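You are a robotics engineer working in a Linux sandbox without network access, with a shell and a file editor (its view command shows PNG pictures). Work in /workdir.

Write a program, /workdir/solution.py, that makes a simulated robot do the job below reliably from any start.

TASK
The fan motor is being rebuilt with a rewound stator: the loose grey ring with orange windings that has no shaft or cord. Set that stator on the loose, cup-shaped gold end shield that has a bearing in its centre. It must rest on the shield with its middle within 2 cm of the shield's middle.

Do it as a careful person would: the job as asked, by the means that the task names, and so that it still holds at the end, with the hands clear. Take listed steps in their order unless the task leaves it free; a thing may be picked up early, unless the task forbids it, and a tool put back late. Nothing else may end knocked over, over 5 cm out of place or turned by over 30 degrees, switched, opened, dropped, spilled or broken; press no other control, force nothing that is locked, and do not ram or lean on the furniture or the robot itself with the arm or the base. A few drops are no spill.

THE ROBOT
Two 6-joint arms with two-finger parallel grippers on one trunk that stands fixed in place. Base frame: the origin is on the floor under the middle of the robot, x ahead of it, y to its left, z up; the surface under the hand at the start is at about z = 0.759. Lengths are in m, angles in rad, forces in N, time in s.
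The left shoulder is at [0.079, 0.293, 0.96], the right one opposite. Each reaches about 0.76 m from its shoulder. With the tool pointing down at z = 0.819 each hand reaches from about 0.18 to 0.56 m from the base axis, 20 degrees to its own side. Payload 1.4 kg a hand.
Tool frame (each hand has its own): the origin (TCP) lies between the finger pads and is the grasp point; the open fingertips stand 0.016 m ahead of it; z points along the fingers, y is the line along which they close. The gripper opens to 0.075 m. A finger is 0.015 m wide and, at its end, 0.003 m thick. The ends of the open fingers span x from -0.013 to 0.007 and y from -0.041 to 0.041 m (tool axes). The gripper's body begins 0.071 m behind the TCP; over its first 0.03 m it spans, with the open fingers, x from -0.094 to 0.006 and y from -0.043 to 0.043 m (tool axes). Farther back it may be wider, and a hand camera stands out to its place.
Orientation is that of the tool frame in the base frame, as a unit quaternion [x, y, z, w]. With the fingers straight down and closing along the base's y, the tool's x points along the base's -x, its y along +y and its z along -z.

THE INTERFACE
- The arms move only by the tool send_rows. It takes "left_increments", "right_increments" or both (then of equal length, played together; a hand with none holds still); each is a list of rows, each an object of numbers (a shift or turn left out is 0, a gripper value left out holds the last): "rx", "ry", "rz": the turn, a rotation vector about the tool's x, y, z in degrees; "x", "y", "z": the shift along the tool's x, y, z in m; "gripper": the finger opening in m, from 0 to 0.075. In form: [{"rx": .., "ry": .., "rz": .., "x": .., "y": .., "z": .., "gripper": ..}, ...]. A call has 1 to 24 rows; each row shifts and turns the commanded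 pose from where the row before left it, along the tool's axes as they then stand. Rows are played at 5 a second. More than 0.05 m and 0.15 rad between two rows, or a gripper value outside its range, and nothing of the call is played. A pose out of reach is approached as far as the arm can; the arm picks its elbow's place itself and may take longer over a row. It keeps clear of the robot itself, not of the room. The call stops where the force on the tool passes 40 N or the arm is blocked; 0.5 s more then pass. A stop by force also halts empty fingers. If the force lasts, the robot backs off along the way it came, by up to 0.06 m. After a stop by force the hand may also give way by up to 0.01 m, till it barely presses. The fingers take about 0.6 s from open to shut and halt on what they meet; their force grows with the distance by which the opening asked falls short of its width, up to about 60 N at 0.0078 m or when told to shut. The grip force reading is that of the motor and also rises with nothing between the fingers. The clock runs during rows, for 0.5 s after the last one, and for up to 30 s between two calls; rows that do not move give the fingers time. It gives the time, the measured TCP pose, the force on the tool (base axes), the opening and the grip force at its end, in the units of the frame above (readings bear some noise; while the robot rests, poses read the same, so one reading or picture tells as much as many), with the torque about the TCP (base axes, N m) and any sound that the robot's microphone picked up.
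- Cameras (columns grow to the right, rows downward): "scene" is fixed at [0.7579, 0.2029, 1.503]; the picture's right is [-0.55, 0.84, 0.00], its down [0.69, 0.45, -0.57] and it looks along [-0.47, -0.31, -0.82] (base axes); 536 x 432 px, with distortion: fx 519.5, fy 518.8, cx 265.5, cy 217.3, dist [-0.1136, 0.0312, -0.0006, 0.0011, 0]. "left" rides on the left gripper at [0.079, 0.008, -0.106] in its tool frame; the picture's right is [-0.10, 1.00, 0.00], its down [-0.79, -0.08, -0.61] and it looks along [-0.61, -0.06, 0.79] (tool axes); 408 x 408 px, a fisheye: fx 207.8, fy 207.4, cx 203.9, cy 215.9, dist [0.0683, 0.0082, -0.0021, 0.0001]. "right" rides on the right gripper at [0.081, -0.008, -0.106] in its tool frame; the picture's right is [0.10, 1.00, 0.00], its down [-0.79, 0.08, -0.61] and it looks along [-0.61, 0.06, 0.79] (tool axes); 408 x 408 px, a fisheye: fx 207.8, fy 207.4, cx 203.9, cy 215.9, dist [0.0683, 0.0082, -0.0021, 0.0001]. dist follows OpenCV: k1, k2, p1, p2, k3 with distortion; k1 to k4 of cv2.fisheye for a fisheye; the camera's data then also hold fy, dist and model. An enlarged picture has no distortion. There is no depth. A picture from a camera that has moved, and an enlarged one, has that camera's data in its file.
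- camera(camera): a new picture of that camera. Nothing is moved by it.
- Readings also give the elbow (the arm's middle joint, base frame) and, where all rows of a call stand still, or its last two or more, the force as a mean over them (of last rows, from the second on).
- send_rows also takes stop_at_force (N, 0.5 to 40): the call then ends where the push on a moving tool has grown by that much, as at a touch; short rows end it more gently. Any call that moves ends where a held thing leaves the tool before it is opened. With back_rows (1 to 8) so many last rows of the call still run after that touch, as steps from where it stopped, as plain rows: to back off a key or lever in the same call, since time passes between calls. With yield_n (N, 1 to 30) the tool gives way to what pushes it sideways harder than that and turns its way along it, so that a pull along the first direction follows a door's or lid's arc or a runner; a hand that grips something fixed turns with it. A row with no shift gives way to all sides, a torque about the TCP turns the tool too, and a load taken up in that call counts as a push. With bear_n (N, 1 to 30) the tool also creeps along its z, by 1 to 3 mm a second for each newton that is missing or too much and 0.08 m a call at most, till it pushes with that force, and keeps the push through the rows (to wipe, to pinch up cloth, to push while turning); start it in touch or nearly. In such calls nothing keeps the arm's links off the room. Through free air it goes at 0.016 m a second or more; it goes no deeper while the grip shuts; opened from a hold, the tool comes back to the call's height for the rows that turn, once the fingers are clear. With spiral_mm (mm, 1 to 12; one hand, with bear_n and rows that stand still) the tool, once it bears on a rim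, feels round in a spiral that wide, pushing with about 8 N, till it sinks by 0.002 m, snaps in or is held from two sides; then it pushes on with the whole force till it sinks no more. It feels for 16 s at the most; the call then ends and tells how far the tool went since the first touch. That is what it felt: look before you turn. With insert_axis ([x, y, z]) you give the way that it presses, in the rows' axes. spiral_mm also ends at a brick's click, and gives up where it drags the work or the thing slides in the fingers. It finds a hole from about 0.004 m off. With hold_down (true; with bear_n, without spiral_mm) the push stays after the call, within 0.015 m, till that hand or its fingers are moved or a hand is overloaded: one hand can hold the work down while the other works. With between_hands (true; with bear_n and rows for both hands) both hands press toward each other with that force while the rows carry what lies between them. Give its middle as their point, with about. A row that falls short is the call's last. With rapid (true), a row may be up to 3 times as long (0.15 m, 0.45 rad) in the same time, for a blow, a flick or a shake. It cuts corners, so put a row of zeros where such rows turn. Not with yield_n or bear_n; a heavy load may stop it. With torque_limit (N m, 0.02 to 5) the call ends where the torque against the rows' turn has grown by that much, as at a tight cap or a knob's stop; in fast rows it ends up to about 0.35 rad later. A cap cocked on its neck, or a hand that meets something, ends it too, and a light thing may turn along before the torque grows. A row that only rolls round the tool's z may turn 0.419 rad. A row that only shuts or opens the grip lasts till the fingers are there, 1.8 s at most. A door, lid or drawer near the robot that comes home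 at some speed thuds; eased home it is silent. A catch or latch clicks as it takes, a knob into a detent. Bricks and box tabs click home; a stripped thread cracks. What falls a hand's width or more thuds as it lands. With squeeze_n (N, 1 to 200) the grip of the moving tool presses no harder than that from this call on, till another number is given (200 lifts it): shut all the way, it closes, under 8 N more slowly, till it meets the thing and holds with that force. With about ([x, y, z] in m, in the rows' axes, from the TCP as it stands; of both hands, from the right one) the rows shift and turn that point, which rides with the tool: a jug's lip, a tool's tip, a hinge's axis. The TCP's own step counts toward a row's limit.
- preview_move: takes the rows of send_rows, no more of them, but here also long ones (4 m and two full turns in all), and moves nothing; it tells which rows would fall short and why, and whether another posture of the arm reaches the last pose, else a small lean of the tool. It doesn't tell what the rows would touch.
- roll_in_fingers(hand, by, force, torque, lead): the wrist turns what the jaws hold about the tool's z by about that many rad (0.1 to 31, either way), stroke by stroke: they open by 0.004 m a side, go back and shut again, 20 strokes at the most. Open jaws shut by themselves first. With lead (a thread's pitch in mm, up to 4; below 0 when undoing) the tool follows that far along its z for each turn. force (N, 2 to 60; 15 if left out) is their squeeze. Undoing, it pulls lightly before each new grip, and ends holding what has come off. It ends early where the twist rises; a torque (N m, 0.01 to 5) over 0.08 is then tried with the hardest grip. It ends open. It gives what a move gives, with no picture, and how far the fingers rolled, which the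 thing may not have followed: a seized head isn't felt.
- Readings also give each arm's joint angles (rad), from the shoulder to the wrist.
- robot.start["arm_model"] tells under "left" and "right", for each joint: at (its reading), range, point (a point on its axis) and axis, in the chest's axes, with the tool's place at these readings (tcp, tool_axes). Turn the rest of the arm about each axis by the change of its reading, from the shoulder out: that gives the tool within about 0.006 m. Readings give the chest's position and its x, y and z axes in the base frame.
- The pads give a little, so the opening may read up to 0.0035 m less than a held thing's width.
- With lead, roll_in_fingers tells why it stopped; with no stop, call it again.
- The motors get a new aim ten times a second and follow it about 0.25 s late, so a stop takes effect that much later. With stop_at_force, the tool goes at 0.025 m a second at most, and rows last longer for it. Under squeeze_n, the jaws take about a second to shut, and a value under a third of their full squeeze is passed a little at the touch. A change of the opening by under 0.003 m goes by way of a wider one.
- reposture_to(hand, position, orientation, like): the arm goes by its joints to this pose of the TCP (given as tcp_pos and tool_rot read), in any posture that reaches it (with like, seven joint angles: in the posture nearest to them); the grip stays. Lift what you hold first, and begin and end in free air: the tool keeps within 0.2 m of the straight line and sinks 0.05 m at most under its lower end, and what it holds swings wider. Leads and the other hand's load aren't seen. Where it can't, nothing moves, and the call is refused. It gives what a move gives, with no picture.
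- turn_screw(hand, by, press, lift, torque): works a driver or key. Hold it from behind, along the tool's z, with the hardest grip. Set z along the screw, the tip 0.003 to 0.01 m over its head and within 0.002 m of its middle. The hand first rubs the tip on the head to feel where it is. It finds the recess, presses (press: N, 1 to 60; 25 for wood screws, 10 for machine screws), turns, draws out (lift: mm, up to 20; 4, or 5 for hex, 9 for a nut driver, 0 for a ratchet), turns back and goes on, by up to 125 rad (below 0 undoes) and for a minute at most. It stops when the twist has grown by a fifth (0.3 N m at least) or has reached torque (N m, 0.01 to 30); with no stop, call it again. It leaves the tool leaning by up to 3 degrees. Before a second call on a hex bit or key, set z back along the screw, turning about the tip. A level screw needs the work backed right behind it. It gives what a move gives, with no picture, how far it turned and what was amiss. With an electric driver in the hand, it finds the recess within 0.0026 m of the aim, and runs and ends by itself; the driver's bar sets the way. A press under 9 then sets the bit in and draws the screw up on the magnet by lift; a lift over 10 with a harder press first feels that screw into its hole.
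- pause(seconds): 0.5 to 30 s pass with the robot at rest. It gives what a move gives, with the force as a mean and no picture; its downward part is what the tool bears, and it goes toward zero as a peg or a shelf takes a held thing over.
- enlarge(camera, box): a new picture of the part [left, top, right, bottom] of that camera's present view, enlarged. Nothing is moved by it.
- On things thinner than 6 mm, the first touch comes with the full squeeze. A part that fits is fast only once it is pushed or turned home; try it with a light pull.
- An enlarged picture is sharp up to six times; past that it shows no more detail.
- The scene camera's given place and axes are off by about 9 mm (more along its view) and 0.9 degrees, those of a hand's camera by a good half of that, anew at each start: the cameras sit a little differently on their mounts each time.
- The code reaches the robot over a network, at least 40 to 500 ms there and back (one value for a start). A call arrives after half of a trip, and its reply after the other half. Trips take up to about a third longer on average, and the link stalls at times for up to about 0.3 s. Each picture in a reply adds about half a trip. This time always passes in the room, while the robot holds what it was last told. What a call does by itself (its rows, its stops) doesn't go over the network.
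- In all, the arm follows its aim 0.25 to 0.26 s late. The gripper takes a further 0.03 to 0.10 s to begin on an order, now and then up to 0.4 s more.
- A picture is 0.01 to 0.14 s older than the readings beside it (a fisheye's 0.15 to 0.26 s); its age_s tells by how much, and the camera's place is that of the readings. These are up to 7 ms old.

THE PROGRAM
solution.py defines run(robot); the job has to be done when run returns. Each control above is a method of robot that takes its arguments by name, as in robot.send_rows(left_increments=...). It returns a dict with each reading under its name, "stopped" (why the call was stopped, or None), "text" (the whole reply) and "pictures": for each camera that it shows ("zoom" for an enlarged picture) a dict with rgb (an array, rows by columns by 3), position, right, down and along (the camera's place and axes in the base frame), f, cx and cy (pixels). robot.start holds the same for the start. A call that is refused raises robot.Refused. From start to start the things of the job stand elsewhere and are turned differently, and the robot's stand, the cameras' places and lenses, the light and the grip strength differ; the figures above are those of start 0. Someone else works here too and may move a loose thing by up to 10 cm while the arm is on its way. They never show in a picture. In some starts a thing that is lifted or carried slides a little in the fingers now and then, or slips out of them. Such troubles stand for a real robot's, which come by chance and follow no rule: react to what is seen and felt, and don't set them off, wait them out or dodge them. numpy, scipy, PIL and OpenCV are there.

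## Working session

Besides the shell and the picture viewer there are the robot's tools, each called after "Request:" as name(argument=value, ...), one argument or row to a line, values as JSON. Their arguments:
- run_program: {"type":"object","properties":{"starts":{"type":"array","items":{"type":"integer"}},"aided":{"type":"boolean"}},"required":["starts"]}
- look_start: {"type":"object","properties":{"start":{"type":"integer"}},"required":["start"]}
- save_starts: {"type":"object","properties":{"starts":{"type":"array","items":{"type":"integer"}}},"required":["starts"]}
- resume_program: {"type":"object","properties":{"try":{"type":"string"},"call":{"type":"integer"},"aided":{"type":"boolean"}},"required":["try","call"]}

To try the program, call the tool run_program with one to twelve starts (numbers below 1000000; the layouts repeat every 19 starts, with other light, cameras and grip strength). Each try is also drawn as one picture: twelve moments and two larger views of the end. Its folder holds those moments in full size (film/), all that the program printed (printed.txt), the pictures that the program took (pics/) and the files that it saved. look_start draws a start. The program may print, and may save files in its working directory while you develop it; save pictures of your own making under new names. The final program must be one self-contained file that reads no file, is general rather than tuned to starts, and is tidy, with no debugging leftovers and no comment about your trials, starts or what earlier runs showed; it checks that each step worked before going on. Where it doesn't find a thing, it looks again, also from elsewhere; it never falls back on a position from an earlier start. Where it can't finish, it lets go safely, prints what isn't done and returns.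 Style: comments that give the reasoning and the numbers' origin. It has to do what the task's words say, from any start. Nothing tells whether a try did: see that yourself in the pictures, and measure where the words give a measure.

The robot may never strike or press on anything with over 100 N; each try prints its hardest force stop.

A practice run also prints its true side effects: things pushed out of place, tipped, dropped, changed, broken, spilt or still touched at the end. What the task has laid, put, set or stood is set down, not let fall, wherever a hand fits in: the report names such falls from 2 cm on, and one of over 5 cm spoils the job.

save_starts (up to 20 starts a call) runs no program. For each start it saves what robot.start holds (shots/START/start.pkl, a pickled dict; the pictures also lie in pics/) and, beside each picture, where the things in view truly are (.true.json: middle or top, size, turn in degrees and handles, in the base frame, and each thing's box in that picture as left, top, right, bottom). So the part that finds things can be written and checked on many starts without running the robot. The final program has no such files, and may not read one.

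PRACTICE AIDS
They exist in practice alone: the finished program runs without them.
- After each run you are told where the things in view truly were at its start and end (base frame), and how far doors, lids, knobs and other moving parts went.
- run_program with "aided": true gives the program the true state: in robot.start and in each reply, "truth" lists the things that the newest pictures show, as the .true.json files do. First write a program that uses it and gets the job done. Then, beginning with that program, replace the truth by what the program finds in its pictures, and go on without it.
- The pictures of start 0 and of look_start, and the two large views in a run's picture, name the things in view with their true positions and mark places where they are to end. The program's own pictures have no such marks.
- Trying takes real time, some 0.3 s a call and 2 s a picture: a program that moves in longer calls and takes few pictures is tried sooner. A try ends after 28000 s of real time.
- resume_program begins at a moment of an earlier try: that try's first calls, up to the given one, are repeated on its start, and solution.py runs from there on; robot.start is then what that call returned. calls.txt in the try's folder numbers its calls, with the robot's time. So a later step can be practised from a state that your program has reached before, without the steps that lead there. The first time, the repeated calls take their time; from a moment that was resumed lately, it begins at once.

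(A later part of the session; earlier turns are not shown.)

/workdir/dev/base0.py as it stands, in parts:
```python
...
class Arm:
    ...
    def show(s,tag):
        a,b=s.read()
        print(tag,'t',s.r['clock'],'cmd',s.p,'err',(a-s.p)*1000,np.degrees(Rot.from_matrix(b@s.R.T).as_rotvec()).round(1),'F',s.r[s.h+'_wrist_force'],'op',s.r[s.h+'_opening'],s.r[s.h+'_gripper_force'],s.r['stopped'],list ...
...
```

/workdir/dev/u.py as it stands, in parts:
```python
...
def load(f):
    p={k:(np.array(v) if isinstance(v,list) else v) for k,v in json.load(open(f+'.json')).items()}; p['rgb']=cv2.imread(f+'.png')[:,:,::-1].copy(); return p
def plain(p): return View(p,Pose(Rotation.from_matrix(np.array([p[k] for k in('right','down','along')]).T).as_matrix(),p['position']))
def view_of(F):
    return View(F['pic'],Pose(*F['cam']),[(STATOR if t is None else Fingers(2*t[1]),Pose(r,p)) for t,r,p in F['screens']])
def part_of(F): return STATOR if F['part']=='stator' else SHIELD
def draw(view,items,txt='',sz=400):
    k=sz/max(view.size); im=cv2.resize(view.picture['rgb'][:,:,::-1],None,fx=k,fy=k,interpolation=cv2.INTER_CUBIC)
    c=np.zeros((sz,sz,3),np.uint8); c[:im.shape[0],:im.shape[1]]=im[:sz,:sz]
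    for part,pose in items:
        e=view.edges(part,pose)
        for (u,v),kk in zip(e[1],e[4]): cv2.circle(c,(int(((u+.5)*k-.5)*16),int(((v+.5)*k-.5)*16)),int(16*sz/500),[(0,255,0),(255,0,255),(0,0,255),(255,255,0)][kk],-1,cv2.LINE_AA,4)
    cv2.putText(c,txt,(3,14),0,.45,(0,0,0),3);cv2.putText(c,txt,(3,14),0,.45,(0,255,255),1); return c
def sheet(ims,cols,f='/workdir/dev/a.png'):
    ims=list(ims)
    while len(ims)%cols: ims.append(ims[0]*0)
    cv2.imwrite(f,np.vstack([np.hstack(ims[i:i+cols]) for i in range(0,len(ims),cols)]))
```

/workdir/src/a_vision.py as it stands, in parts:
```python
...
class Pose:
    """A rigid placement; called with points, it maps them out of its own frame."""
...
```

Request:
run_program(
  starts=[19,20,26,40,41,42,43,44,46,47,48,50],
  aided=true,
)

```text
start 19: the program ran to its end; ended at 64 s after 60 calls; force stops 0; side effects: none; picture: runs/016_start19/film.png
truly, at the start (base frame, m): rewound stator middle [0.558, -0.098, 0.782], turned 14.0 degrees; front end shield middle [0.45, 0.059, 0.771], turned 144.0 degrees; long self-tapping screw middle [0.579, 0.169, 0.763], turned -109.0 degrees; motor screw middle [0.616, 0.189, 0.763], turned 138.0 degrees; left front guard clip middle [0.464, 0.453, 0.838], turned to 90.0 degrees (shut 0.0, open 90.0); plain yoke clamp middle [0.629, 0.175, 0.763], turned 67.0 degrees; worn bearing middle [0.519, 0.367, 0.763], turned -45.0 degrees
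truly, at the end (base frame, m): rewound stator middle [0.452, 0.061, 0.79], turned 35.0 degrees; front end shield middle [0.452, 0.061, 0.771], turned 141.0 degrees; long self-tapping screw middle [0.579, 0.169, 0.763], turned -109.0 degrees; motor screw middle [0.616, 0.189, 0.763], turned 138.0 degrees; plain yoke clamp middle [0.629, 0.175, 0.763], turned 67.0 degrees; worn bearing middle [0.519, 0.367, 0.763], turned -45.0 degrees; left front guard clip middle [0.464, 0.453, 0.838], turned to 90.0 degrees (shut 0.0, open 90.0); green motor lead middle [0.792, 0.221, 0.768]; cross-head screwdriver middle [0.832, 0.165, 0.771], turned 88.0 degrees; steel-bushed yoke clamp middle [0.838, 0.056, 0.763], turned 5.0 degrees; motor cover middle [0.55, 0.46, 0.865], turned 42.0 degrees; rear end shield middle [0.769, 0.328, 0.797], turned -46.0 degrees; wound stator middle [0.79, 0.305, 0.797], turned -46.0 degrees; rotor shaft middle [0.793, 0.303, 0.797], turned to 0.0 degrees (shut 0.0, open 360.0); motor cowl middle [0.597, 0.464, 0.815], turned -50.0 degrees
truly, parts that move: left front guard clip turns from 0 (shut) to 90 (open) degrees: 90 at the start, 90 to 90 on the way, 90 at the end; right front guard clip turns from 0 (shut) to 90 (open) degrees: 90 at the start, 90 to 90 on the way, 90 at the end; rotor shaft turns from 0 (shut) to 360 (open) degrees: 0 at the start, 0 to 0 on the way, 0 at the end
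choose_posture right lean 28 yaw 22
enter True
Done: the stator rests in the end shield, 2 mm off its middle.

start 20: the program ran to its end; ended at 336 s after 234 calls; force stops 0; side effects: front shield was pushed out of place; spare stator is still touched; picture: runs/016_start20/film.png
truly, at the start (base frame, m): rewound stator middle [0.268, -0.387, 0.782], turned 124.0 degrees; front end shield middle [0.309, -0.171, 0.771], turned -149.0 degrees; plain yoke clamp middle [0.568, -0.271, 0.763], turned 22.0 degrees; left front guard clip middle [0.648, 0.042, 0.838], turned to 90.0 degrees (shut 0.0, open 90.0); cross-head screwdriver middle [0.705, -0.422, 0.771], turned 43.0 degrees
truly, at the end (base frame, m): rewound stator middle [0.273, -0.373, 0.795], turned 170.0 degrees; front end shield middle [0.269, -0.37, 0.777], turned 158.0 degrees; long self-tapping screw middle [0.529, -0.24, 0.763], turned -154.0 degrees; plain yoke clamp middle [0.568, -0.271, 0.763], turned 22.0 degrees; motor screw middle [0.569, -0.253, 0.763], turned 93.0 degrees; cross-head screwdriver middle [0.705, -0.422, 0.771], turned 43.0 degrees; fibre spacer middle [0.67, -0.265, 0.761], turned -115.0 degrees; green motor lead middle [0.716, -0.353, 0.768]
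truly, parts that move: left front guard clip turns from 0 (shut) to 90 (open) degrees: 90 at the start, 90 to 90 on the way, 90 at the end; right front guard clip turns from 0 (shut) to 90 (open) degrees: 90 at the start, 90 to 90 on the way, 90 at the end
choose_posture right lean 20 yaw -19
choose_posture right lean 20 yaw -67
choose_posture right lean 20 yaw -25
Setback: the stator cannot be made out in the fingers.
choose_posture right lean 20 yaw -19
Setback: the right arm did not get through (out of reach).
Setback: the right arm did not get through (out of reach).
Setback: the right arm did not get through (out of reach).
Setback: the right arm did not get through (out of reach).
Setback: the right arm did not get through (out of reach).
Setback: the right arm did not get through (out of reach).
Setback: the right arm did not get through (out of reach).
Setback: the right arm did not get through (out of reach).
Not done: the stator is not seated on the end shield, as the right arm did not get through (out of reach).

start 26: the program ran to its end; ended at 342 s after 466 calls; force stops 0; side effects: none; picture: runs/016_start26/film.png
truly, at the start (base frame, m): rewound stator middle [0.215, -0.377, 0.782], turned 171.0 degrees; front end shield middle [0.259, -0.176, 0.771], turned -155.0 degrees; plain yoke clamp middle [0.568, -0.271, 0.763], turned 22.0 degrees
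truly, at the end (base frame, m): rewound stator middle [0.215, -0.377, 0.782], turned 171.0 degrees; front end shield middle [0.259, -0.176, 0.771], turned -155.0 degrees
choose_posture right lean 0 yaw -25
Setback: the stator is no longer under the hand.
choose_posture right lean 0 yaw -25
Setback: the stator is no longer under the hand.
choose_posture right lean 0 yaw -25
Setback: the stator is no longer under the hand.
choose_posture right lean 0 yaw -25
Setback: the stator is no longer under the hand.
choose_posture right lean 0 yaw -25
Setback: the stator is no longer under the hand.
choose_posture right lean 0 yaw -25
Setback: the stator is no longer under the hand.
choose_posture right lean 0 yaw -25
Setback: the stator is no longer under the hand.
choose_posture right lean 0 yaw -25
Setback: the stator is no longer under the hand.
Not done: the stator is not seated on the end shield, as the stator is no longer under the hand.

start 40: the program ran to its end; ended at 326 s after 181 calls; force stops 0; side effects: none; picture: runs/016_start40/film.png
truly, at the start (base frame, m): rewound stator middle [0.625, -0.107, 0.782], turned 2.0 degrees; front end shield middle [0.359, 0.123, 0.771], turned -68.0 degrees; long self-tapping screw middle [0.615, 0.204, 0.763], turned -109.0 degrees; left front guard clip middle [0.499, 0.488, 0.838], turned to 90.0 degrees (shut 0.0, open 90.0); worn bearing middle [0.555, 0.402, 0.763], turned -45.0 degrees; motor screw middle [0.652, 0.224, 0.763], turned 138.0 degrees; plain yoke clamp middle [0.664, 0.211, 0.763], turned 67.0 degrees; motor cover middle [0.585, 0.495, 0.865], turned 42.0 degrees; motor cowl middle [0.633, 0.5, 0.815], turned -50.0 degrees
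truly, at the end (base frame, m): rewound stator middle [0.361, 0.124, 0.79], turned 37.0 degrees; front end shield middle [0.36, 0.124, 0.771], turned -68.0 degrees; long self-tapping screw middle [0.615, 0.204, 0.763], turned -109.0 degrees; motor screw middle [0.652, 0.224, 0.763], turned 138.0 degrees; plain yoke clamp middle [0.664, 0.211, 0.763], turned 67.0 degrees; worn bearing middle [0.555, 0.402, 0.763], turned -45.0 degrees; motor cover middle [0.585, 0.495, 0.865], turned 42.0 degrees
truly, parts that move: left front guard clip turns from 0 (shut) to 90 (open) degrees: 90 at the start, 90 to 90 on the way, 90 at the end; meter switch turns from 0 (shut) to 90 (open) degrees: 0 at the start, 0 to 0 on the way, 0 at the end
choose_posture right lean 36 yaw 17
choose_posture right lean 36 yaw 18
enter True
Setback: the stator is not where it was let go.
choose_posture left lean 20 yaw -31
enter True
Done: the stator rests in the end shield, 4 mm off its middle.

start 41: the program ran to its end; ended at 95 s after 68 calls; force stops 0; side effects: none; picture: runs/016_start41/film.png
truly, at the start (base frame, m): rewound stator middle [0.533, -0.201, 0.782], turned 99.0 degrees; front end shield middle [0.369, 0.151, 0.771], turned 75.0 degrees; long self-tapping screw middle [0.579, 0.169, 0.763], turned -109.0 degrees; worn bearing middle [0.519, 0.367, 0.763], turned -45.0 degrees; plain yoke clamp middle [0.629, 0.175, 0.763], turned 67.0 degrees; left front guard clip middle [0.464, 0.453, 0.838], turned to 90.0 degrees (shut 0.0, open 90.0); motor cover middle [0.55, 0.46, 0.865], turned 42.0 degrees
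truly, at the end (base frame, m): rewound stator middle [0.373, 0.158, 0.79], turned 143.0 degrees; front end shield middle [0.373, 0.159, 0.771], turned 73.0 degrees; long self-tapping screw middle [0.579, 0.169, 0.763], turned -109.0 degrees; motor screw middle [0.616, 0.189, 0.763], turned 138.0 degrees; plain yoke clamp middle [0.629, 0.175, 0.763], turned 67.0 degrees; worn bearing middle [0.519, 0.367, 0.763], turned -45.0 degrees; left front guard clip middle [0.464, 0.453, 0.838], turned to 90.0 degrees (shut 0.0, open 90.0); motor cover middle [0.55, 0.46, 0.865], turned 42.0 degrees; motor cowl middle [0.597, 0.464, 0.815], turned -50.0 degrees; rear fan guard middle [0.586, 0.529, 0.835], turned -44.0 degrees; fan yoke middle [0.586, 0.527, 0.817], turned -6.0 degrees; green motor lead middle [0.792, 0.221, 0.768]
truly, parts that move: left front guard clip turns from 0 (shut) to 90 (open) degrees: 90 at the start, 90 to 90 on the way, 90 at the end; meter switch turns from 0 (shut) to 90 (open) degrees: 0 at the start, 0 to 0 on the way, 0 at the end; right front guard clip turns from 0 (shut) to 90 (open) degrees: 90 at the start, 90 to 90 on the way, 90 at the end
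choose_posture right lean 40 yaw 12
enter True
Done: the stator rests in the end shield, 8 mm off its middle.

start 42: the program ran to its end; ended at 315 s after 239 calls; force stops 0; side effects: none; picture: runs/016_start42/film.png
truly, at the start (base frame, m): rewound stator middle [0.274, -0.399, 0.782], turned 143.0 degrees; front end shield middle [0.248, -0.113, 0.771], turned 42.0 degrees; long self-tapping screw middle [0.529, -0.241, 0.763], turned -154.0 degrees; plain yoke clamp middle [0.568, -0.271, 0.763], turned 22.0 degrees; motor screw middle [0.569, -0.253, 0.763], turned 93.0 degrees; cross-head screwdriver middle [0.705, -0.422, 0.771], turned 43.0 degrees
truly, at the end (base frame, m): rewound stator middle [0.257, -0.221, 0.782], turned -174.0 degrees; front end shield middle [0.248, -0.113, 0.771], turned 42.0 degrees; long self-tapping screw middle [0.529, -0.241, 0.763], turned -154.0 degrees; motor screw middle [0.569, -0.253, 0.763], turned 93.0 degrees; plain yoke clamp middle [0.568, -0.271, 0.763], turned 22.0 degrees; worn bearing middle [0.627, -0.058, 0.763], turned -90.0 degrees
truly, parts that move: meter switch turns from 0 (shut) to 90 (open) degrees: 0 at the start, 0 to 0 on the way, 0 at the end; left front guard clip turns from 0 (shut) to 90 (open) degrees: 90 at the start, 90 to 90 on the way, 90 at the end
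choose_posture right lean 20 yaw -24
Setback: the hand's camera does not make out the end shield.
choose_posture right lean 20 yaw 23
Setback: the stator is no longer under the hand.
choose_posture right lean 20 yaw 22
Setback: the stator is no longer under the hand.
choose_posture right lean 20 yaw 22
Setback: the stator is no longer under the hand.
choose_posture right lean 20 yaw 23
Setback: the stator is no longer under the hand.
choose_posture right lean 20 yaw 22
Setback: the stator is no longer under the hand.
choose_posture right lean 20 yaw 22
Setback: the stator is no longer under the hand.
choose_posture right lean 20 yaw 22
Setback: the stator is no longer under the hand.
Not done: the stator is not seated on the end shield, as the stator is no longer under the hand.

start 43: the program ran to its end; ended at 60 s after 61 calls; force stops 0; side effects: none; picture: runs/016_start43/film.png
truly, at the start (base frame, m): rewound stator middle [0.272, -0.358, 0.782], turned 74.0 degrees; front end shield middle [0.282, -0.109, 0.771], turned -175.0 degrees; plain yoke clamp middle [0.568, -0.271, 0.763], turned 22.0 degrees
truly, at the end (base frame, m): rewound stator middle [0.287, -0.104, 0.79], turned 135.0 degrees; front end shield middle [0.286, -0.105, 0.771], turned -177.0 degrees; long self-tapping screw middle [0.529, -0.24, 0.763], turned -154.0 degrees; motor screw middle [0.569, -0.253, 0.763], turned 93.0 degrees; plain yoke clamp middle [0.568, -0.271, 0.763], turned 22.0 degrees
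choose_posture right lean 20 yaw -19
enter True
Done: the stator rests in the end shield, 7 mm off its middle.

start 44: the program ran to its end; ended at 65 s after 58 calls; force stops 0; side effects: none; picture: runs/016_start44/film.png
truly, at the start (base frame, m): rewound stator middle [0.374, -0.421, 0.782], turned -112.0 degrees; front end shield middle [0.27, -0.202, 0.771], turned 132.0 degrees; plain yoke clamp middle [0.568, -0.271, 0.763], turned 22.0 degrees; motor screw middle [0.569, -0.253, 0.763], turned 93.0 degrees; left front guard clip middle [0.648, 0.042, 0.838], turned to 90.0 degrees (shut 0.0, open 90.0)
truly, at the end (base frame, m): rewound stator middle [0.275, -0.201, 0.79], turned -64.0 degrees; front end shield middle [0.274, -0.202, 0.771], turned 131.0 degrees; motor screw middle [0.569, -0.253, 0.763], turned 93.0 degrees; plain yoke clamp middle [0.568, -0.271, 0.763], turned 22.0 degrees; worn bearing middle [0.627, -0.058, 0.763], turned -90.0 degrees
truly, parts that move: left front guard clip turns from 0 (shut) to 90 (open) degrees: 90 at the start, 90 to 90 on the way, 90 at the end; meter switch turns from 0 (shut) to 90 (open) degrees: 0 at the start, 0 to 0 on the way, 0 at the end; rotor shaft turns from 0 (shut) to 360 (open) degrees: 0 at the start, 0 to 0 on the way, 0 at the end
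choose_posture right lean 20 yaw -23
enter True
Done: the stator rests in the end shield, 6 mm off its middle.

start 46: the program ran to its end; ended at 228 s after 191 calls; force stops 0; side effects: none; picture: runs/016_start46/film.png
truly, at the start (base frame, m): rewound stator middle [0.232, -0.461, 0.782], turned 141.0 degrees; front end shield middle [0.339, -0.056, 0.771], turned -50.0 degrees; long self-tapping screw middle [0.529, -0.241, 0.763], turned -154.0 degrees; plain yoke clamp middle [0.568, -0.271, 0.763], turned 22.0 degrees; motor screw middle [0.569, -0.253, 0.763], turned 93.0 degrees; worn bearing middle [0.627, -0.058, 0.763], turned -90.0 degrees; steel-bushed yoke clamp middle [0.632, -0.504, 0.763], turned -40.0 degrees; cross-head screwdriver middle [0.705, -0.422, 0.771], turned 43.0 degrees; motor cover middle [0.714, -0.014, 0.865], turned -3.0 degrees
truly, at the end (base frame, m): rewound stator middle [0.232, -0.461, 0.782], turned 141.0 degrees; front end shield middle [0.339, -0.056, 0.771], turned -50.0 degrees; long self-tapping screw middle [0.529, -0.241, 0.763], turned -154.0 degrees; plain yoke clamp middle [0.568, -0.271, 0.763], turned 22.0 degrees; motor screw middle [0.569, -0.253, 0.763], turned 93.0 degrees; steel-bushed yoke clamp middle [0.632, -0.504, 0.763], turned -40.0 degrees; meter switch middle [0.516, -0.76, 0.782], turned to 0.0 degrees (shut 0.0, open 90.0)
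truly, parts that move: meter switch turns from 0 (shut) to 90 (open) degrees: 0 at the start, 0 to 0 on the way, 0 at the end
choose_posture right lean 20 yaw -45
Setback: the stator is no longer under the hand.
choose_posture right lean 20 yaw -45
Setback: the stator is no longer under the hand.
choose_posture right lean 20 yaw -45
Setback: the stator is no longer under the hand.
choose_posture right lean 20 yaw -45
Setback: the stator is no longer under the hand.
choose_posture right lean 20 yaw -45
Setback: the stator is no longer under the hand.
choose_posture right lean 20 yaw -45
Setback: the stator is no longer under the hand.
choose_posture right lean 20 yaw -43
Setback: the stator is no longer under the hand.
choose_posture right lean 20 yaw -45
Setback: the stator is no longer under the hand.
Not done: the stator is not seated on the end shield, as the stator is no longer under the hand.

start 47: the program ran to its end; ended at 301 s after 212 calls; force stops 0; side effects: none; picture: runs/016_start47/film.png
truly, at the start (base frame, m): rewound stator middle [0.231, -0.455, 0.782], turned 165.0 degrees; front end shield middle [0.363, -0.173, 0.771], turned -5.0 degrees; plain yoke clamp middle [0.568, -0.271, 0.763], turned 22.0 degrees; left front guard clip middle [0.648, 0.042, 0.838], turned to 90.0 degrees (shut 0.0, open 90.0); worn bearing middle [0.627, -0.058, 0.763], turned -90.0 degrees; steel-bushed yoke clamp middle [0.632, -0.504, 0.763], turned -40.0 degrees; cross-head screwdriver middle [0.705, -0.422, 0.771], turned 43.0 degrees
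truly, at the end (base frame, m): rewound stator middle [0.231, -0.455, 0.782], turned 165.0 degrees; front end shield middle [0.363, -0.173, 0.771], turned -5.0 degrees; long self-tapping screw middle [0.529, -0.241, 0.763], turned -154.0 degrees; plain yoke clamp middle [0.568, -0.271, 0.763], turned 22.0 degrees; motor screw middle [0.569, -0.253, 0.763], turned 93.0 degrees; meter switch middle [0.516, -0.76, 0.782], turned to 0.0 degrees (shut 0.0, open 90.0)
truly, parts that move: left front guard clip turns from 0 (shut) to 90 (open) degrees: 90 at the start, 90 to 90 on the way, 90 at the end; meter switch turns from 0 (shut) to 90 (open) degrees: 0 at the start, 0 to 0 on the way, 0 at the end
choose_posture right lean 10 yaw -41
choose_posture right lean 20 yaw -45
Setback: the stator is no longer under the hand.
choose_posture right lean 20 yaw -45
Setback: the stator is no longer under the hand.
choose_posture right lean 20 yaw -45
Setback: the stator is no longer under the hand.
choose_posture right lean 20 yaw -45
Setback: the stator is no longer under the hand.
choose_posture right lean 20 yaw -45
Setback: the stator is no longer under the hand.
choose_posture right lean 20 yaw -45
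Setback: the stator is no longer under the hand.
choose_posture right lean 20 yaw -45
Setback: the stator is no longer under the hand.
choose_posture right lean 20 yaw -45
Setback: the stator is no longer under the hand.
Not done: the stator is not seated on the end shield, as the stator is no longer under the hand.

start 48: the program ran to its end; ended at 64 s after 58 calls; force stops 0; side effects: none; picture: runs/016_start48/film.png
truly, at the start (base frame, m): rewound stator middle [0.525, -0.15, 0.782], turned -46.0 degrees; front end shield middle [0.457, -0.005, 0.771], turned -10.0 degrees
truly, at the end (base frame, m): rewound stator middle [0.46, -0.002, 0.79], turned -27.0 degrees; front end shield middle [0.46, -0.002, 0.771], turned -12.0 degrees; plain yoke clamp middle [0.699, 0.175, 0.763], turned 67.0 degrees
choose_posture right lean 24 yaw 19
enter True
Done: the stator rests in the end shield, 4 mm off its middle.

start 50: the program ran to its end; ended at 392 s after 358 calls; force stops 0; side effects: none; picture: runs/016_start50/film.png
truly, at the start (base frame, m): rewound stator middle [0.62, -0.037, 0.782], turned 9.0 degrees; front end shield middle [0.39, 0.036, 0.771], turned 50.0 degrees; long self-tapping screw middle [0.65, 0.169, 0.763], turned -109.0 degrees; left front guard clip middle [0.534, 0.453, 0.838], turned to 90.0 degrees (shut 0.0, open 90.0); worn bearing middle [0.59, 0.367, 0.763], turned -45.0 degrees; plain yoke clamp middle [0.699, 0.175, 0.763], turned 67.0 degrees
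truly, at the end (base frame, m): rewound stator middle [0.396, 0.04, 0.79], turned 30.0 degrees; front end shield middle [0.396, 0.04, 0.771], turned 47.0 degrees; long self-tapping screw middle [0.65, 0.169, 0.763], turned -109.0 degrees; motor screw middle [0.687, 0.189, 0.763], turned 138.0 degrees; plain yoke clamp middle [0.699, 0.175, 0.763], turned 67.0 degrees; worn bearing middle [0.59, 0.367, 0.763], turned -45.0 degrees; left front guard clip middle [0.534, 0.453, 0.838], turned to 90.0 degrees (shut 0.0, open 90.0)
truly, parts that move: left front guard clip turns from 0 (shut) to 90 (open) degrees: 90 at the start, 90 to 90 on the way, 90 at the end; meter switch turns from 0 (shut) to 90 (open) degrees: 0 at the start, 0 to 0 on the way, 0 at the end; rotor shaft turns from 0 (shut) to 360 (open) degrees: 0 at the start, 0 to 0 on the way, 0 at the end
choose_posture right lean 40 yaw 25
choose_posture right lean 40 yaw 25
choose_posture right lean 40 yaw 25
choose_posture right lean 40 yaw 25
Setback: the hand's camera does not make out the stator and the fingers.
choose_posture right lean 40 yaw 25
choose_posture right lean 40 yaw 25
choose_posture right lean 40 yaw 25
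choose_posture right lean 40 yaw 25
Setback: the hand's camera does not make out the stator and the fingers.
choose_posture right lean 40 yaw 25
choose_posture right lean 40 yaw 25
choose_posture right lean 40 yaw 25
choose_posture right lean 40 yaw 25
Setback: the hand's camera does not make out the stator and the fingers.
choose_posture right lean 40 yaw 25
choose_posture right lean 40 yaw 25
choose_posture right lean 40 yaw 25
choose_posture right lean 40 yaw 25
Setback: the hand's camera does not make out the stator and the fingers.
choose_posture right lean 40 yaw 25
choose_posture right lean 40 yaw 25
choose_posture right lean 40 yaw 25
choose_posture right lean 40 yaw 25
Setback: the hand's camera does not make out the stator and the fingers.
choose_posture right lean 40 yaw 25
choose_posture right lean 48 yaw 25
enter True
Done: the stator rests in the end shield, 5 mm off its middle.
```

```bash
cd /workdir; cut -c1-150 runs/016_start20/log.txt | head -40; for s in 26 46 47; do echo == $s; cut -c1-150 runs/016_start$s/log.txt | head -12; done; echo == 42;  cut -c1-150 runs/016_start42/log.txt | head -48
```

```text
   #0 locate stator 0.44 at [ 264.3 -382.5  752.2] moved [-21.7 -13.5 -29.8] tilt 15 cpu 4.2 t 0 T [ 268. -387.  782.] 0 [ 309. -171.]
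   #1 locate stator 0.55 at [ 283.5 -376.1  768. ] moved [  6.5 -19.1 -14. ] tilt 3 cpu 0.6 t 7 T [ 268. -387.  782.] 0 [ 309. -171.]
   #2 locate shield 0.65 at [ 315.2 -158.2  772.9] moved [  5.2  -5.2 -10.1] tilt 3 cpu 0.4 t 11 T [ 268. -387.  782.] 0 [ 309. -171.]
choose_posture right lean 20 yaw -19
calibrate [  85.5   -3.6 -114. ] score 0.81
   #3 locate stator 0.33 at [ 289.7 -404.4  755.7] moved [  6.2 -28.2 -12.4] tilt 20 cpu 4.6 t 19 T [ 268. -387.  782.] 0 [ 309. -171.]
   #4 locate stator 0.45 at [ 263.4 -383.   751.9] moved [-22.6 -14.  -30.1] tilt 14 cpu 4.6 t 19 T [ 268. -387.  782.] 0 [ 309. -171.]
choose_posture right lean 20 yaw -67
calibrate [  85.5   -3.6 -114. ] score 0.80
   #5 locate stator 0.38 at [ 289.5 -425.3  751.1] moved [ 26.1 -42.3  -0.8] tilt 12 cpu 4.5 t 37 T [ 268. -387.  782.] 0 [ 309. -171.]
   #6 locate stator 0.56 at [ 268.6 -395.6  785.6] moved [0.6 0.4 3.6] tilt 2 cpu 0.6 t 44 T [ 268. -387.  782.] 0 [ 309. -171.]
choose_posture right lean 20 yaw -25
calibrate [  85.5   -3.6 -114. ] score 0.81
   #7 locate stator 0.51 at [ 271.1 -394.6  785.1] moved [ 2.5  1.  -0.6] tilt 2 cpu 0.7 t 51 T [ 268. -387.  782.] 0 [ 309. -171.]
   #8 track stator 0.56 at [ 268.1 -391.5  784.8] moved [-0.1 -0.3 -0.2] tilt 0 cpu 0.1 t 57 T [ 268. -387.  782.] 0 [ 309. -171.]
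   #9 track stator 0.58 at [ 267.8 -391.6  784.2] moved [-0.2 -0.  -0.6] tilt 0 cpu 0.1 t 61 T [ 268. -387.  782.] 0 [ 309. -171.]
   #10 track stator 0.57 at [ 267.9 -391.6  783.9] moved [ 0.2 -0.2 -0. ] tilt 0 cpu 0.1 t 63 T [ 268. -387.  782.] 0 [ 309. -171.]
see_held off [-0.2  0.1 -0.4] turned 0.4 opening 62.9
   #11 track stator 0.63 at [ 269.9 -392.1  825.1] moved [ 0. -0.  0.] tilt 1 cpu 0.1 t 68 T [ 269. -387.  822.] 0 [ 309. -171.]
see_held off [-0.2  0.1 -0.4] turned 0.4 opening 62.9
head_for 10
   #12 track stator 0.60 at [ 295.7 -257.7  819.2] moved [-1.  -0.2 -1.6] tilt 1 cpu 0.1 t 72 T [ 293. -261.  816.] 1 [ 309. -171.]
see_held off [1.7 0.2 0.5] turned 1.1 opening 62.9
   #13 locate shield 0.74 at [ 307.5 -167.3  788.2] moved [-7.7 -9.1 15.3] tilt 1 cpu 0.5 t 73 T [ 294. -261.  816.] 1 [ 309. -171.]
head_for 28
   #14 track stator 0.59 at [ 306.4 -167.8  827.7] moved [ 0.   0.  -0.1] tilt 9 cpu 0.1 t 80 T [ 306. -176.  826.] 9 [ 309. -171.]
see_held off [1.7 0.2 0.7] turned 1.1 opening 62.9
   #15 track shield 0.61 at [ 309.1 -163.   785.5] moved [ 1.5  5.  -1.6] tilt 0 cpu 0.1 t 80 T [ 306. -176.  826.] 9 [ 309. -171.]
step_to [-5.  0. 18.] -> [-8.1 -3.  19.5] F [-2.6, -2.6, -2.8] elbow 2.19
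   #16 track stator 0.59 at [ 306.7 -165.8  827.5] moved [ 0.  0. -0.] tilt 9 cpu 0.1 t 83 T [ 306. -174.  826.] 9 [ 309. -171.]
see_held off [1.7 0.1 0.7] turned 1.1 opening 62.9
   #17 track shield 0.60 at [ 309.5 -163.   784.9] moved [ 0.3  0.3 -0.6] tilt 1 cpu 0.1 t 83 T [ 306. -174.  826.] 9 [ 309. -171.]
step_to [-7.   0.  19.5] -> [-7.5 -1.  19.9] F [-1.6, -1.2, -3.5] elbow 2.18
   #18 track stator 0.59 at [ 310.  -164.9  806.8] moved [-0.1 -0.   0. ] tilt 9 cpu 0.1 t 87 T [ 308. -171.  806.] 9 [ 309. -171.]
see_held off [1.7 0.2 0.7] turned 1.0 opening 62.9
   #19 track shield 0.65 at [ 310.3 -164.8  785.2] moved [ 0.2 -1.3  0.3] tilt 0 cpu 0.1 t 87 T [ 308. -171.  806.] 9 [ 309. -171.]
step_to [-5.  0. -2.] -> [-4.3 -0.1 -0.8] F [-1.0, 0.1, -2.4] elbow 2.21
   #20 track stator 0.57 at [ 313.4 -162.4  803.3] moved [-0.  -0.1  0.1] tilt 10 cpu 0.1 t 91 T [ 312. -169.  802.] 10 [ 309. -171.]
see_held off [1.7 0.1 0.6] turned 1.0 opening 62.9
step_to [ 4.   0.1 -7.8] -> [-0.4  0.5 -4.3] F [-4.4, -1.9, 0.1] elbow 2.19
== 26
   #0 locate stator 0.61 at [ 217.6 -375.2  778.2] moved [-2.4 -0.2 -3.8] tilt 0 cpu 0.6 t 0 T [ 215. -377.  782.] 0 [ 259. -176.]
   #1 locate shield 0.68 at [ 264.1 -171.4  779. ] moved [ 5.1  5.6 -4. ] tilt 3 cpu 0.3 t 6 T [ 215. -377.  782.] 0 [ 259. -176.]
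choose_posture right lean 0 yaw -25
calibrate [  82.5   -9.  -112.9] score 0.85
   #2 locate stator 0.54 at [ 210.9 -368.6  781.4] moved [-6.7  6.6  3.2] tilt 3 cpu 0.6 t 19 T [ 215. -377.  782.] 0 [ 259. -176.]
   #3 track stator 0.45 at [ 216.1 -371.3  782.3] moved [-1.3  0.4  1.1] tilt 0 cpu 4.1 t 24 T [ 215. -377.  782.] 0 [ 259. -176.]
   #4 track stator 0.35 at [ 216.  -371.3  782.3] moved [-0.5 -0.1  0.1] tilt 0 cpu 4.5 t 32 T [ 215. -377.  782.] 0 [ 259. -176.]
Setback: the stator is no longer under the hand.
   #5 locate stator 0.61 at [ 217.5 -375.1  778.1] moved [-2.5  2.9 -3.9] tilt 0 cpu 0.7 t 43 T [ 215. -377.  782.] 0 [ 259. -176.]
   #6 locate shield 0.67 at [ 265.3 -176.4  783. ] moved [ 0.3 -2.4 -0. ] tilt 0 cpu 0.4 t 43 T [ 215. -377.  782.] 0 [ 259. -176.]
choose_posture right lean 0 yaw -25
calibrate [  82.5   -9.  -112.9] score 0.85
== 46
   #0 locate stator 0.63 at [ 227.3 -468.7  784.2] moved [ 1.3 -0.7  2.2] tilt 0 cpu 0.8 t 0 T [ 232. -461.  782.] 0 [339. -56.]
   #1 locate shield 0.63 at [323.4 -73.3 794.3] moved [-7.6  4.7 11.3] tilt 5 cpu 0.4 t 5 T [ 232. -461.  782.] 0 [339. -56.]
choose_posture right lean 20 yaw -45
calibrate [  78.4  -10.5 -107.1] score 0.77
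   #2 locate stator 0.50 at [ 221.1 -461.4  779. ] moved [-6.2  7.3 -5.2] tilt 4 cpu 1.7 t 13 T [ 232. -461.  782.] 0 [339. -56.]
   #3 track stator 0.58 at [ 229.7 -459.2  779.9] moved [-0.6 -0.5  0.7] tilt 0 cpu 0.1 t 18 T [ 232. -461.  782.] 0 [339. -56.]
   #4 track stator 0.32 at [ 229.2 -459.4  779.7] moved [-0.5 -0.4 -0.2] tilt 0 cpu 4.2 t 21 T [ 232. -461.  782.] 0 [339. -56.]
Setback: the stator is no longer under the hand.
   #5 locate stator 0.62 at [ 227.3 -468.7  784.3] moved [ 1.3 -0.7  2.3] tilt 0 cpu 0.9 t 31 T [ 232. -461.  782.] 0 [339. -56.]
   #6 locate shield 0.75 at [335.2 -66.4 789.7] moved [ 4.2 -3.4  6.7] tilt 0 cpu 0.4 t 31 T [ 232. -461.  782.] 0 [339. -56.]
choose_posture right lean 20 yaw -45
calibrate [  78.4  -10.5 -107.1] score 0.74
== 47
   #0 locate stator 0.48 at [ 224.3 -443.5  763.7] moved [ 13.3  -2.5 -18.3] tilt 2 cpu 3.2 t 0 T [ 231. -455.  782.] 0 [ 363. -173.]
   #1 locate shield 0.49 at [676.7 455.  781.4] moved [18.7 -4.  -1.6] tilt 2 cpu 1.4 t 0 T [ 231. -455.  782.] 0 [ 363. -173.]
choose_posture right lean 10 yaw -41
calibrate [  84.2   -6.8 -107.7] score 0.78
   #2 locate stator 0.32 at [ 245.9 -487.7  761.9] moved [ 21.6 -44.2  -1.8] tilt 18 cpu 4.4 t 22 T [ 231. -455.  782.] 0 [ 363. -173.]
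   #3 locate stator 0.52 at [ 232.6 -472.1  784.6] moved [ 0.6 -1.1  2.6] tilt 3 cpu 0.7 t 29 T [ 231. -455.  782.] 0 [ 363. -173.]
choose_posture right lean 20 yaw -45
calibrate [  84.2   -6.8 -107.9] score 0.75
   #4 locate stator 0.52 at [ 234.  -474.1  787.6] moved [ 1.5 -1.9  3. ] tilt 3 cpu 0.8 t 37 T [ 231. -455.  782.] 0 [ 363. -173.]
   #5 track stator 0.47 at [ 227.8 -470.8  787. ] moved [-0.9 -0.3 -0.4] tilt 0 cpu 4.2 t 42 T [ 231. -455.  782.] 0 [ 363. -173.]
   #6 track stator 0.22 at [ 251.1 -479.2  782.6] moved [23.1 -8.8 -4.4] tilt 18 cpu 4.4 t 50 T [ 231. -455.  782.] 0 [ 363. -173.]
Setback: the stator is no longer under the hand.
== 42
   #0 locate stator 0.54 at [ 276.7 -395.   776. ] moved [ 2.7  4.  -6. ] tilt 0 cpu 0.6 t 0 T [ 274. -399.  782.] 0 [ 248. -113.]
   #1 locate shield 0.57 at [ 236.8 -124.7  788.5] moved [-1.2  4.3  5.5] tilt 3 cpu 0.3 t 6 T [ 274. -399.  782.] 0 [ 248. -113.]
choose_posture right lean 20 yaw -24
calibrate [ 79.1  -8.4 -93.8] score 0.80
   #2 locate stator 0.45 at [ 276.  -414.6  786.9] moved [ -0.7 -19.6  10.9] tilt 4 cpu 4.2 t 14 T [ 274. -399.  782.] 0 [ 248. -113.]
   #3 track stator 0.54 at [ 271.5 -408.5  786.5] moved [-1.9 -1.3  0.7] tilt 0 cpu 0.1 t 23 T [ 274. -399.  782.] 0 [ 248. -113.]
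   #4 track stator 0.53 at [ 271.7 -408.5  786.9] moved [-0.1 -0.2  0.4] tilt 0 cpu 0.1 t 25 T [ 274. -399.  782.] 0 [ 248. -113.]
   #5 track stator 0.56 at [ 272.4 -406.9  786.5] moved [ 0.6  1.6 -0.4] tilt 0 cpu 0.1 t 30 T [ 274. -399.  782.] 0 [ 248. -113.]
   #6 track stator 0.55 at [ 272.2 -406.9  786.5] moved [ 0.  -0.5  0.1] tilt 0 cpu 0.1 t 33 T [ 274. -399.  782.] 0 [ 248. -113.]
see_held off [ 0.7 -0.1  1.3] turned 0.0 opening 62.5
   #7 track stator 0.56 at [ 275.7 -408.   825.7] moved [ 0.2 -0.1 -0.1] tilt 1 cpu 0.1 t 37 T [ 277. -400.  820.] 1 [ 248. -113.]
see_held off [ 0.6 -0.1  1.4] turned 0.5 opening 62.5
head_for -20
   #8 track stator 0.57 at [ 263.1 -317.3  824.2] moved [ 0. -0.  0.] tilt 0 cpu 0.1 t 41 T [ 262. -317.  820.] 1 [ 248. -113.]
see_held off [ 0.6 -0.1  1.4] turned 0.5 opening 62.5
head_for -8
   #9 track stator 0.55 at [ 249.1 -223.   823.7] moved [-0. -0.  0.] tilt 1 cpu 0.1 t 46 T [ 248. -231.  820.] 3 [ 248. -113.]
see_held off [ 0.6 -0.1  1.4] turned 0.6 opening 62.5
   #10 locate shield 0.57 at [ 240.3 -103.9  793. ] moved [ 3.6 20.8  4.4] tilt 2 cpu 0.5 t 48 T [ 248. -231.  820.] 3 [ 248. -113.]
head_for 47
   #11 track stator 0.53 at [ 240.1 -107.3  828.7] moved [-0.  -0.1  0.1] tilt 9 cpu 0.1 t 55 T [ 240. -122.  826.] 9 [ 248. -113.]
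see_held off [ 0.7 -0.   1.3] turned 0.6 opening 62.5
   #12 track shield 0.43 at [248.2 -94.8 781.5] moved [ 7.6 11.7 -6.5] tilt 0 cpu 1.9 t 55 T [ 240. -122.  826.] 9 [ 248. -113.]
   #13 track stator 0.51 at [ 240.3 -107.1  828.8] moved [ 0.  0. -0.] tilt 8 cpu 0.1 t 58 T [ 240. -122.  826.] 9 [ 248. -113.]
see_held off [ 0.7 -0.1  1.3] turned 0.7 opening 62.5
   #14 locate shield 0.42 at [248.5 -93.4 779.5] moved [ 8.  13.1 -8.5] tilt 1 cpu 1.6 t 60 T [ 240. -122.  826.] 9 [ 248. -113.]
   #15 locate shield 0.56 at [ 250.  -114.7  782.5] moved [-3.  17.3 -0.5] tilt 0 cpu 0.4 t 60 T [ 240. -122.  826.] 9 [ 248. -113.]
   #16 track stator 0.52 at [ 240.3 -106.7  829. ] moved [-0. -0.  0.] tilt 8 cpu 0.1 t 66 T [ 240. -122.  826.] 9 [ 248. -113.]
see_held off [ 0.7 -0.1  1.3] turned 0.7 opening 62.5
   #17 locate shield 0.42 at [257.8 -90.9 762.7] moved [  7.8  23.8 -19.8] tilt 1 cpu 1.9 t 67 T [ 240. -121.  826.] 9 [ 248. -113.]
   #18 locate shield 0.24 at [796.9 221.2 788.4] moved [12.9 11.2  5.4] tilt 2 cpu 1.5 t 67 T [ 240. -121.  826.] 9 [ 248. -113.]
   #19 locate shield 0.55 at [ 250.  -114.8  782.5] moved [-3.  14.2 -0.5] tilt 0 cpu 0.4 t 67 T [ 240. -121.  827.] 9 [ 248. -113.]
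   #20 track stator 0.52 at [ 240.7 -106.3  829.3] moved [ 0. -0. -0.] tilt 8 cpu 0.1 t 75 T [ 240. -121.  827.] 9 [ 248. -113.]
see_held off [ 0.7 -0.1  1.3] turned 0.7 opening 62.5
   #21 locate shield 0.36 at [256.7 -94.  769.1] moved [  6.8  20.8 -13.4] tilt 1 cpu 1.6 t 76 T [ 240. -121.  827.] 9 [ 248. -113.]
   #22 locate shield 0.24 at [788.9 212.1 794.7] moved [ 4.9 -0.9 11.7] tilt 1 cpu 1.4 t 76 T [ 240. -121.  827.] 9 [ 248. -113.]
   #23 locate shield 0.55 at [ 250.  -114.6  782.4] moved [-3.  14.4 -0.6] tilt 0 cpu 0.3 t 76 T [ 240. -121.  827.] 9 [ 248. -113.]
Setback: the hand's camera does not make out the end shield.
head_for 23
set_down [ 260.3 -212.3  759.1]
   #24 locate stator 0.46 at [ 262.2 -216.   786.3] moved [0.2 0.  4.3] tilt 2 cpu 4.7 t 107 T [ 257. -221.  782.] 0 [ 248. -113.]
   #25 locate shield 0.64 at [ 250.  -114.7  782.4] moved [ -6.  -21.7  -0.6] tilt 0 cpu 0.3 t 107 T [ 257. -221.  782.] 0 [ 248. -113.]
choose_posture right lean 20 yaw 23
calibrate [ 78.9  -8.4 -93.4] score 0.83
   #26 locate stator 0.47 at [ 261.8 -216.1  786.5] moved [-0.5 -0.1  0.1] tilt 2 cpu 4.4 t 118 T [ 257. -221.  782.] 0 [ 248. -113.]
   #27 track stator 0.44 at [ 259.7 -212.6  785.8] moved [-0.5  0.6 -0.7] tilt 0 cpu 4.5 t 127 T [ 257. -221.  782.] 0 [ 248. -113.]
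Setback: the stator is no longer under the hand.
   #28 locate stator 0.55 at [ 260.5 -217.5  777.3] moved [ 4.5  4.5 -4.7] tilt 0 cpu 0.6 t 138 T [ 257. -221.  782.] 0 [ 248. -113.]
```

```bash
cd /workdir; cut -c1-150 runs/016_start20/log.txt | sed -n 41,70p; cat > dev/show.py <<'EOF'
from u import *
# show.py size cols run:idx,idx ...
sz=int(sys.argv[1]); ims=[]
for a in sys.argv[3:]:
    r,ids=a.split(':'); F=pickle.load(open('/workdir/runs/%s/fits.pkl'%r,'rb'))
    ims+=[draw(view_of(F[int(i)]),[(part_of(F[int(i)]),Pose(*F[int(i)]['pose']))],'%s #%s %.2f'%(r[9:],i,F[int(i)]['score']),sz) for i in ids.split(',')]
sheet(ims,int(sys.argv[2]))
EOF
cd dev; python3 show.py 380 4 016_start20:3,5 016_start26:3,4 016_start46:4 016_start47:1,2,6 016_start42:12,27 016_start50:2,3
```

```text
   #21 track stator 0.58 at [ 313.4 -162.2  802. ] moved [ 0.   0.1 -0. ] tilt 10 cpu 0.1 t 94 T [ 312. -169.  801.] 10 [ 309. -171.]
see_held off [1.7 0.2 0.6] turned 1.0 opening 62.9
step_to [ 0.6  0.5 -9.3] -> [-0.3  0.8 -5.6] F [1.2, 0.0, 5.9] elbow 2.19
   #22 track stator 0.37 at [ 318.2 -153.7  791.1] moved [  0.4   6.2 -11. ] tilt 17 cpu 4.2 t 97 T [ 312. -169.  801.] 11 [ 309. -171.]
Setback: the stator cannot be made out in the fingers.
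head_for 9
set_down [ 293.3 -262.2  777.2]
   #23 locate stator 0.36 at [ 296.  -255.9  795.2] moved [10.   5.1 13.2] tilt 18 cpu 4.0 t 123 T [ 287. -265.  800.] 12 [ 283. -266.]
   #24 locate stator 0.35 at [ 320.4 -260.5  772.6] moved [16.4  0.5 -9.4] tilt 20 cpu 4.3 t 130 T [ 287. -265.  800.] 12 [ 283. -266.]
   #25 locate stator 0.39 at [ 751.  -275.4  791.3] moved [-45.   -2.4   9.3] tilt 19 cpu 2.9 t 136 T [ 287. -265.  800.] 12 [ 283. -266.]
   #26 locate stator 0.26 at [ 309.9 -242.9  794.2] moved [-24.1  -2.9  12.2] tilt 21 cpu 4.0 t 136 T [ 287. -265.  800.] 12 [ 283. -266.]
   #27 locate stator 0.21 at [-101.9 -362.7  796.3] moved [-0.9 12.3 14.3] tilt 2 cpu 3.7 t 136 T [ 287. -265.  800.] 12 [ 283. -266.]
   #28 locate stator 0.38 at [ 278.5 -264.8  776.4] moved [-7.5 -3.8 -5.6] tilt 2 cpu 3.1 t 148 T [ 287. -265.  800.] 12 [ 283. -266.]
   #29 locate stator 0.25 at [ 295.7 -257.7  776.4] moved [-38.3 -17.7  -5.6] tilt 18 cpu 4.1 t 148 T [ 287. -265.  800.] 12 [ 283. -266.]
   #30 locate stator 0.26 at [-254.4  114.8  791.5] moved [-0.4  9.8  9.5] tilt 1 cpu 3.4 t 148 T [ 287. -265.  800.] 12 [ 283. -266.]
   #31 locate stator 0.21 at [ -49.2 -413.8  781.4] moved [ 21.8 -26.8  -0.6] tilt 1 cpu 3.7 t 148 T [ 287. -265.  800.] 12 [ 283. -266.]
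   #32 locate stator 0.35 at [ 286.8 -274.8  788.2] moved [-5.2 -7.8  6.2] tilt 16 cpu 3.5 t 168 T [ 287. -265.  800.] 12 [ 283. -266.]
   #33 locate stator 0.29 at [733.9 121.  785.8] moved [  3.9 -14.    3.8] tilt 17 cpu 2.8 t 173 T [ 287. -265.  800.] 12 [ 283. -266.]
   #34 locate stator 0.32 at [ 747.4 -297.7  795.8] moved [-12.6  -6.7  13.8] tilt 18 cpu 3.6 t 177 T [ 287. -265.  800.] 12 [ 283. -266.]
   #35 locate stator 0.44 at [ 281.3 -270.1  797.9] moved [-4.7 -3.1 15.9] tilt 16 cpu 4.3 t 186 T [ 287. -265.  800.] 12 [ 283. -266.]
   #36 locate stator 0.31 at [ 750.2 -273.4  798.9] moved [-12.8   8.6  16.9] tilt 1 cpu 3.8 t 191 T [ 287. -265.  800.] 12 [ 283. -266.]
   #37 locate stator 0.21 at [ 557.9 -467.3  775.2] moved [19.9 -2.3 -6.8] tilt 7 cpu 4.1 t 196 T [ 287. -265.  800.] 12 [ 283. -266.]
   #38 locate stator 0.41 at [ 288.1 -275.   791.5] moved [-6.9 -8.   9.5] tilt 17 cpu 4.1 t 207 T [ 287. -265.  800.] 12 [ 283. -266.]
   #39 locate stator 0.25 at [ 533.8 -301.7  766.6] moved [  4.8  -4.7 -15.4] tilt 19 cpu 4.4 t 213 T [ 287. -265.  800.] 12 [ 283. -266.]
   #40 locate stator 0.43 at [728.  206.  786.9] moved [-11.    5.    4.9] tilt 18 cpu 3.3 t 219 T [ 287. -265.  800.] 12 [ 283. -266.]
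   #41 locate stator 0.24 at [717.8 110.2 795.2] moved [-12.2 -39.8  13.2] tilt 20 cpu 3.8 t 224 T [ 287. -265.  800.] 12 [ 283. -266.]
   #42 locate stator 0.57 at [ 302.5 -254.9  788. ] moved [-4.5  6.1  6. ] tilt 15 cpu 3.8 t 234 T [ 287. -265.  800.] 12 [ 283. -266.]
choose_posture right lean 20 yaw -19
calibrate [  86.1   -3.6 -115.1] score 0.80
   #43 locate stator 0.57 at [ 285.8 -261.3  801.1] moved [-16.7  -6.4  13.2] tilt 13 cpu 0.5 t 246 T [ 287. -265.  800.] 12 [ 283. -266.]
```

View /workdir/dev/a.png

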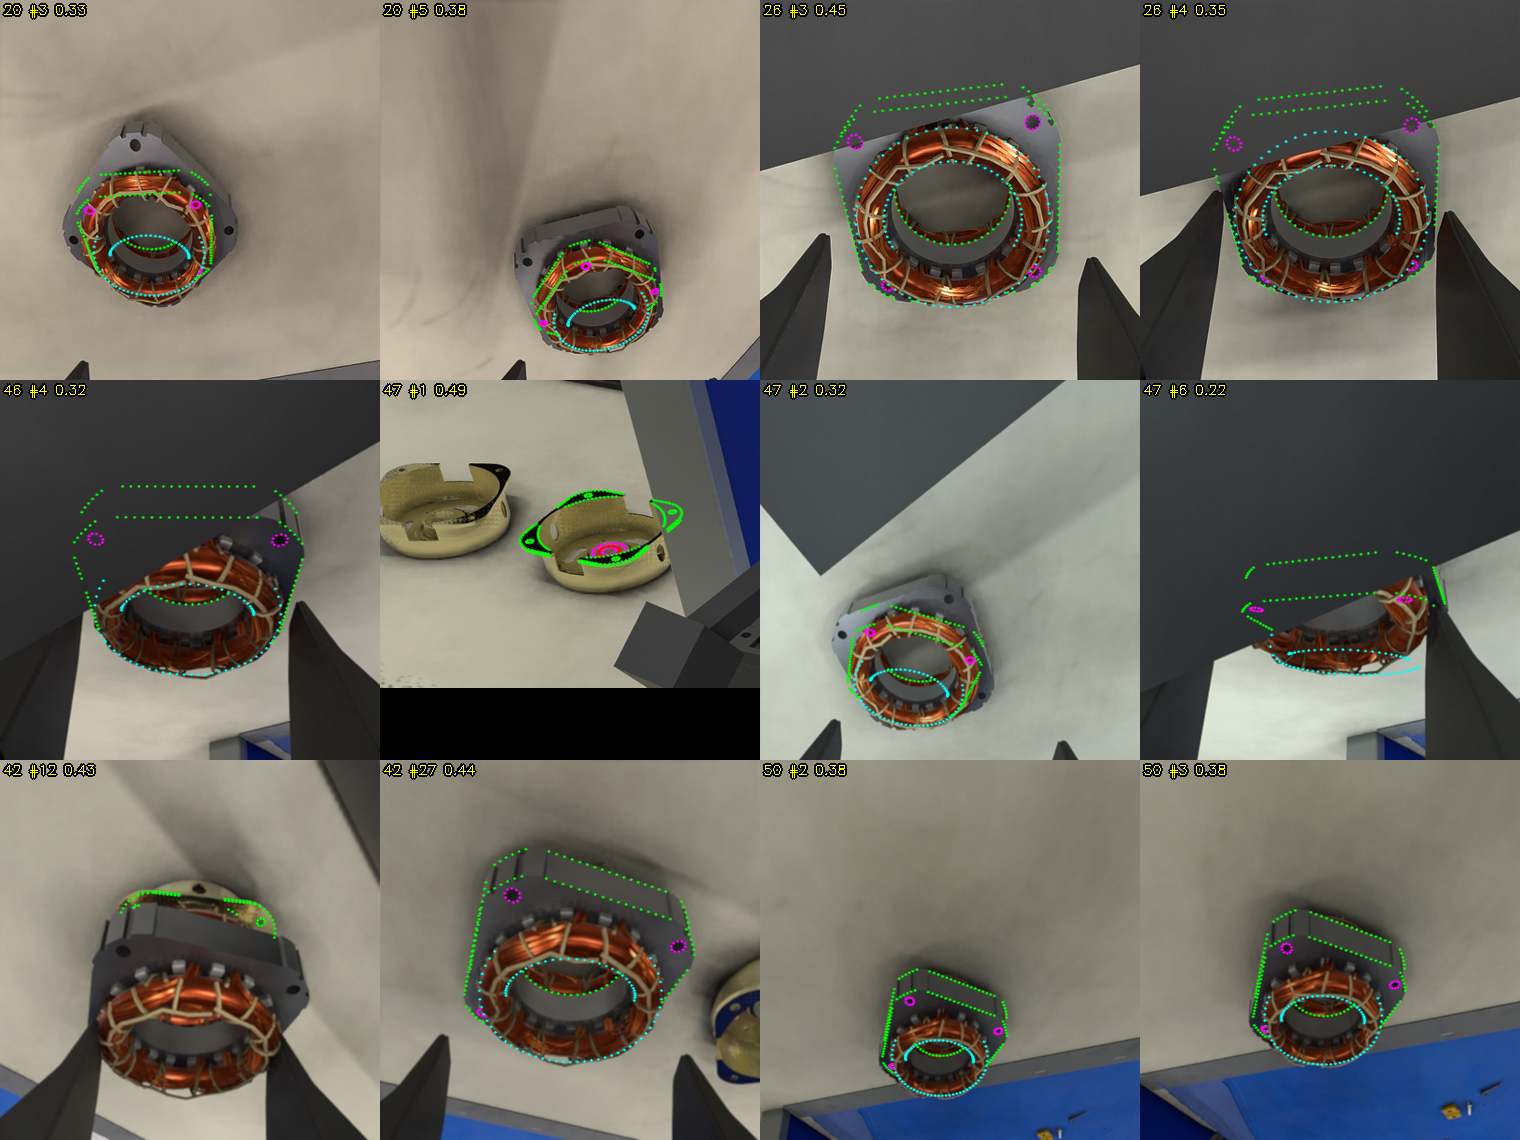

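```bash
cd /workdir/dev; cat > e32.py <<'EOF'
from u import *
F=pickle.load(open('/workdir/runs/016_start47/fits.pkl','rb'))
a=draw(view_of(F[1]),[],'47 #1',500); print(F[1]['cam'][1],F[1]['pic']['rgb'].shape)
ims=[a]+[draw(plain(load('/workdir/shots/9/pics/000_'+c)),[],c,500) for c in ('scene','left')]
F=pickle.load(open('/workdir/runs/016_start20/fits.pkl','rb'))
ims+=[draw(view_of(F[i]),[],'20 #%d'%i,500) for i in (20,21,22)]
sheet(ims,3)
EOF
python3 e32.py; python3 - <<'EOF'
import json,glob,collections
N=collections.Counter()
for f in glob.glob('/workdir/shots/*/pics/*.true.json'):
    j=json.load(open(f)); j=j if isinstance(j,list) else j.get('things',j)
    for t in j: N[t['name']]+=1
print(N)
EOF
```

```text
[-0.3 -0.4  1.4] (434, 536, 3)
Counter({'rewound stator': 114, 'front end shield': 114, 'plain yoke clamp': 102, 'worn bearing': 75, 'left front guard clip': 75, 'long self-tapping screw': 42, 'motor cover': 39, 'motor screw': 39, 'cross-head screwdriver': 12, 'motor cowl': 12, 'steel-bushed yoke clamp': 6, 'green motor lead': 6, 'fibre spacer': 3, 'meter switch': 3, 'base cap': 3, 'rear fan guard': 3, 'fan yoke': 3, 'lead ends': 3})
```

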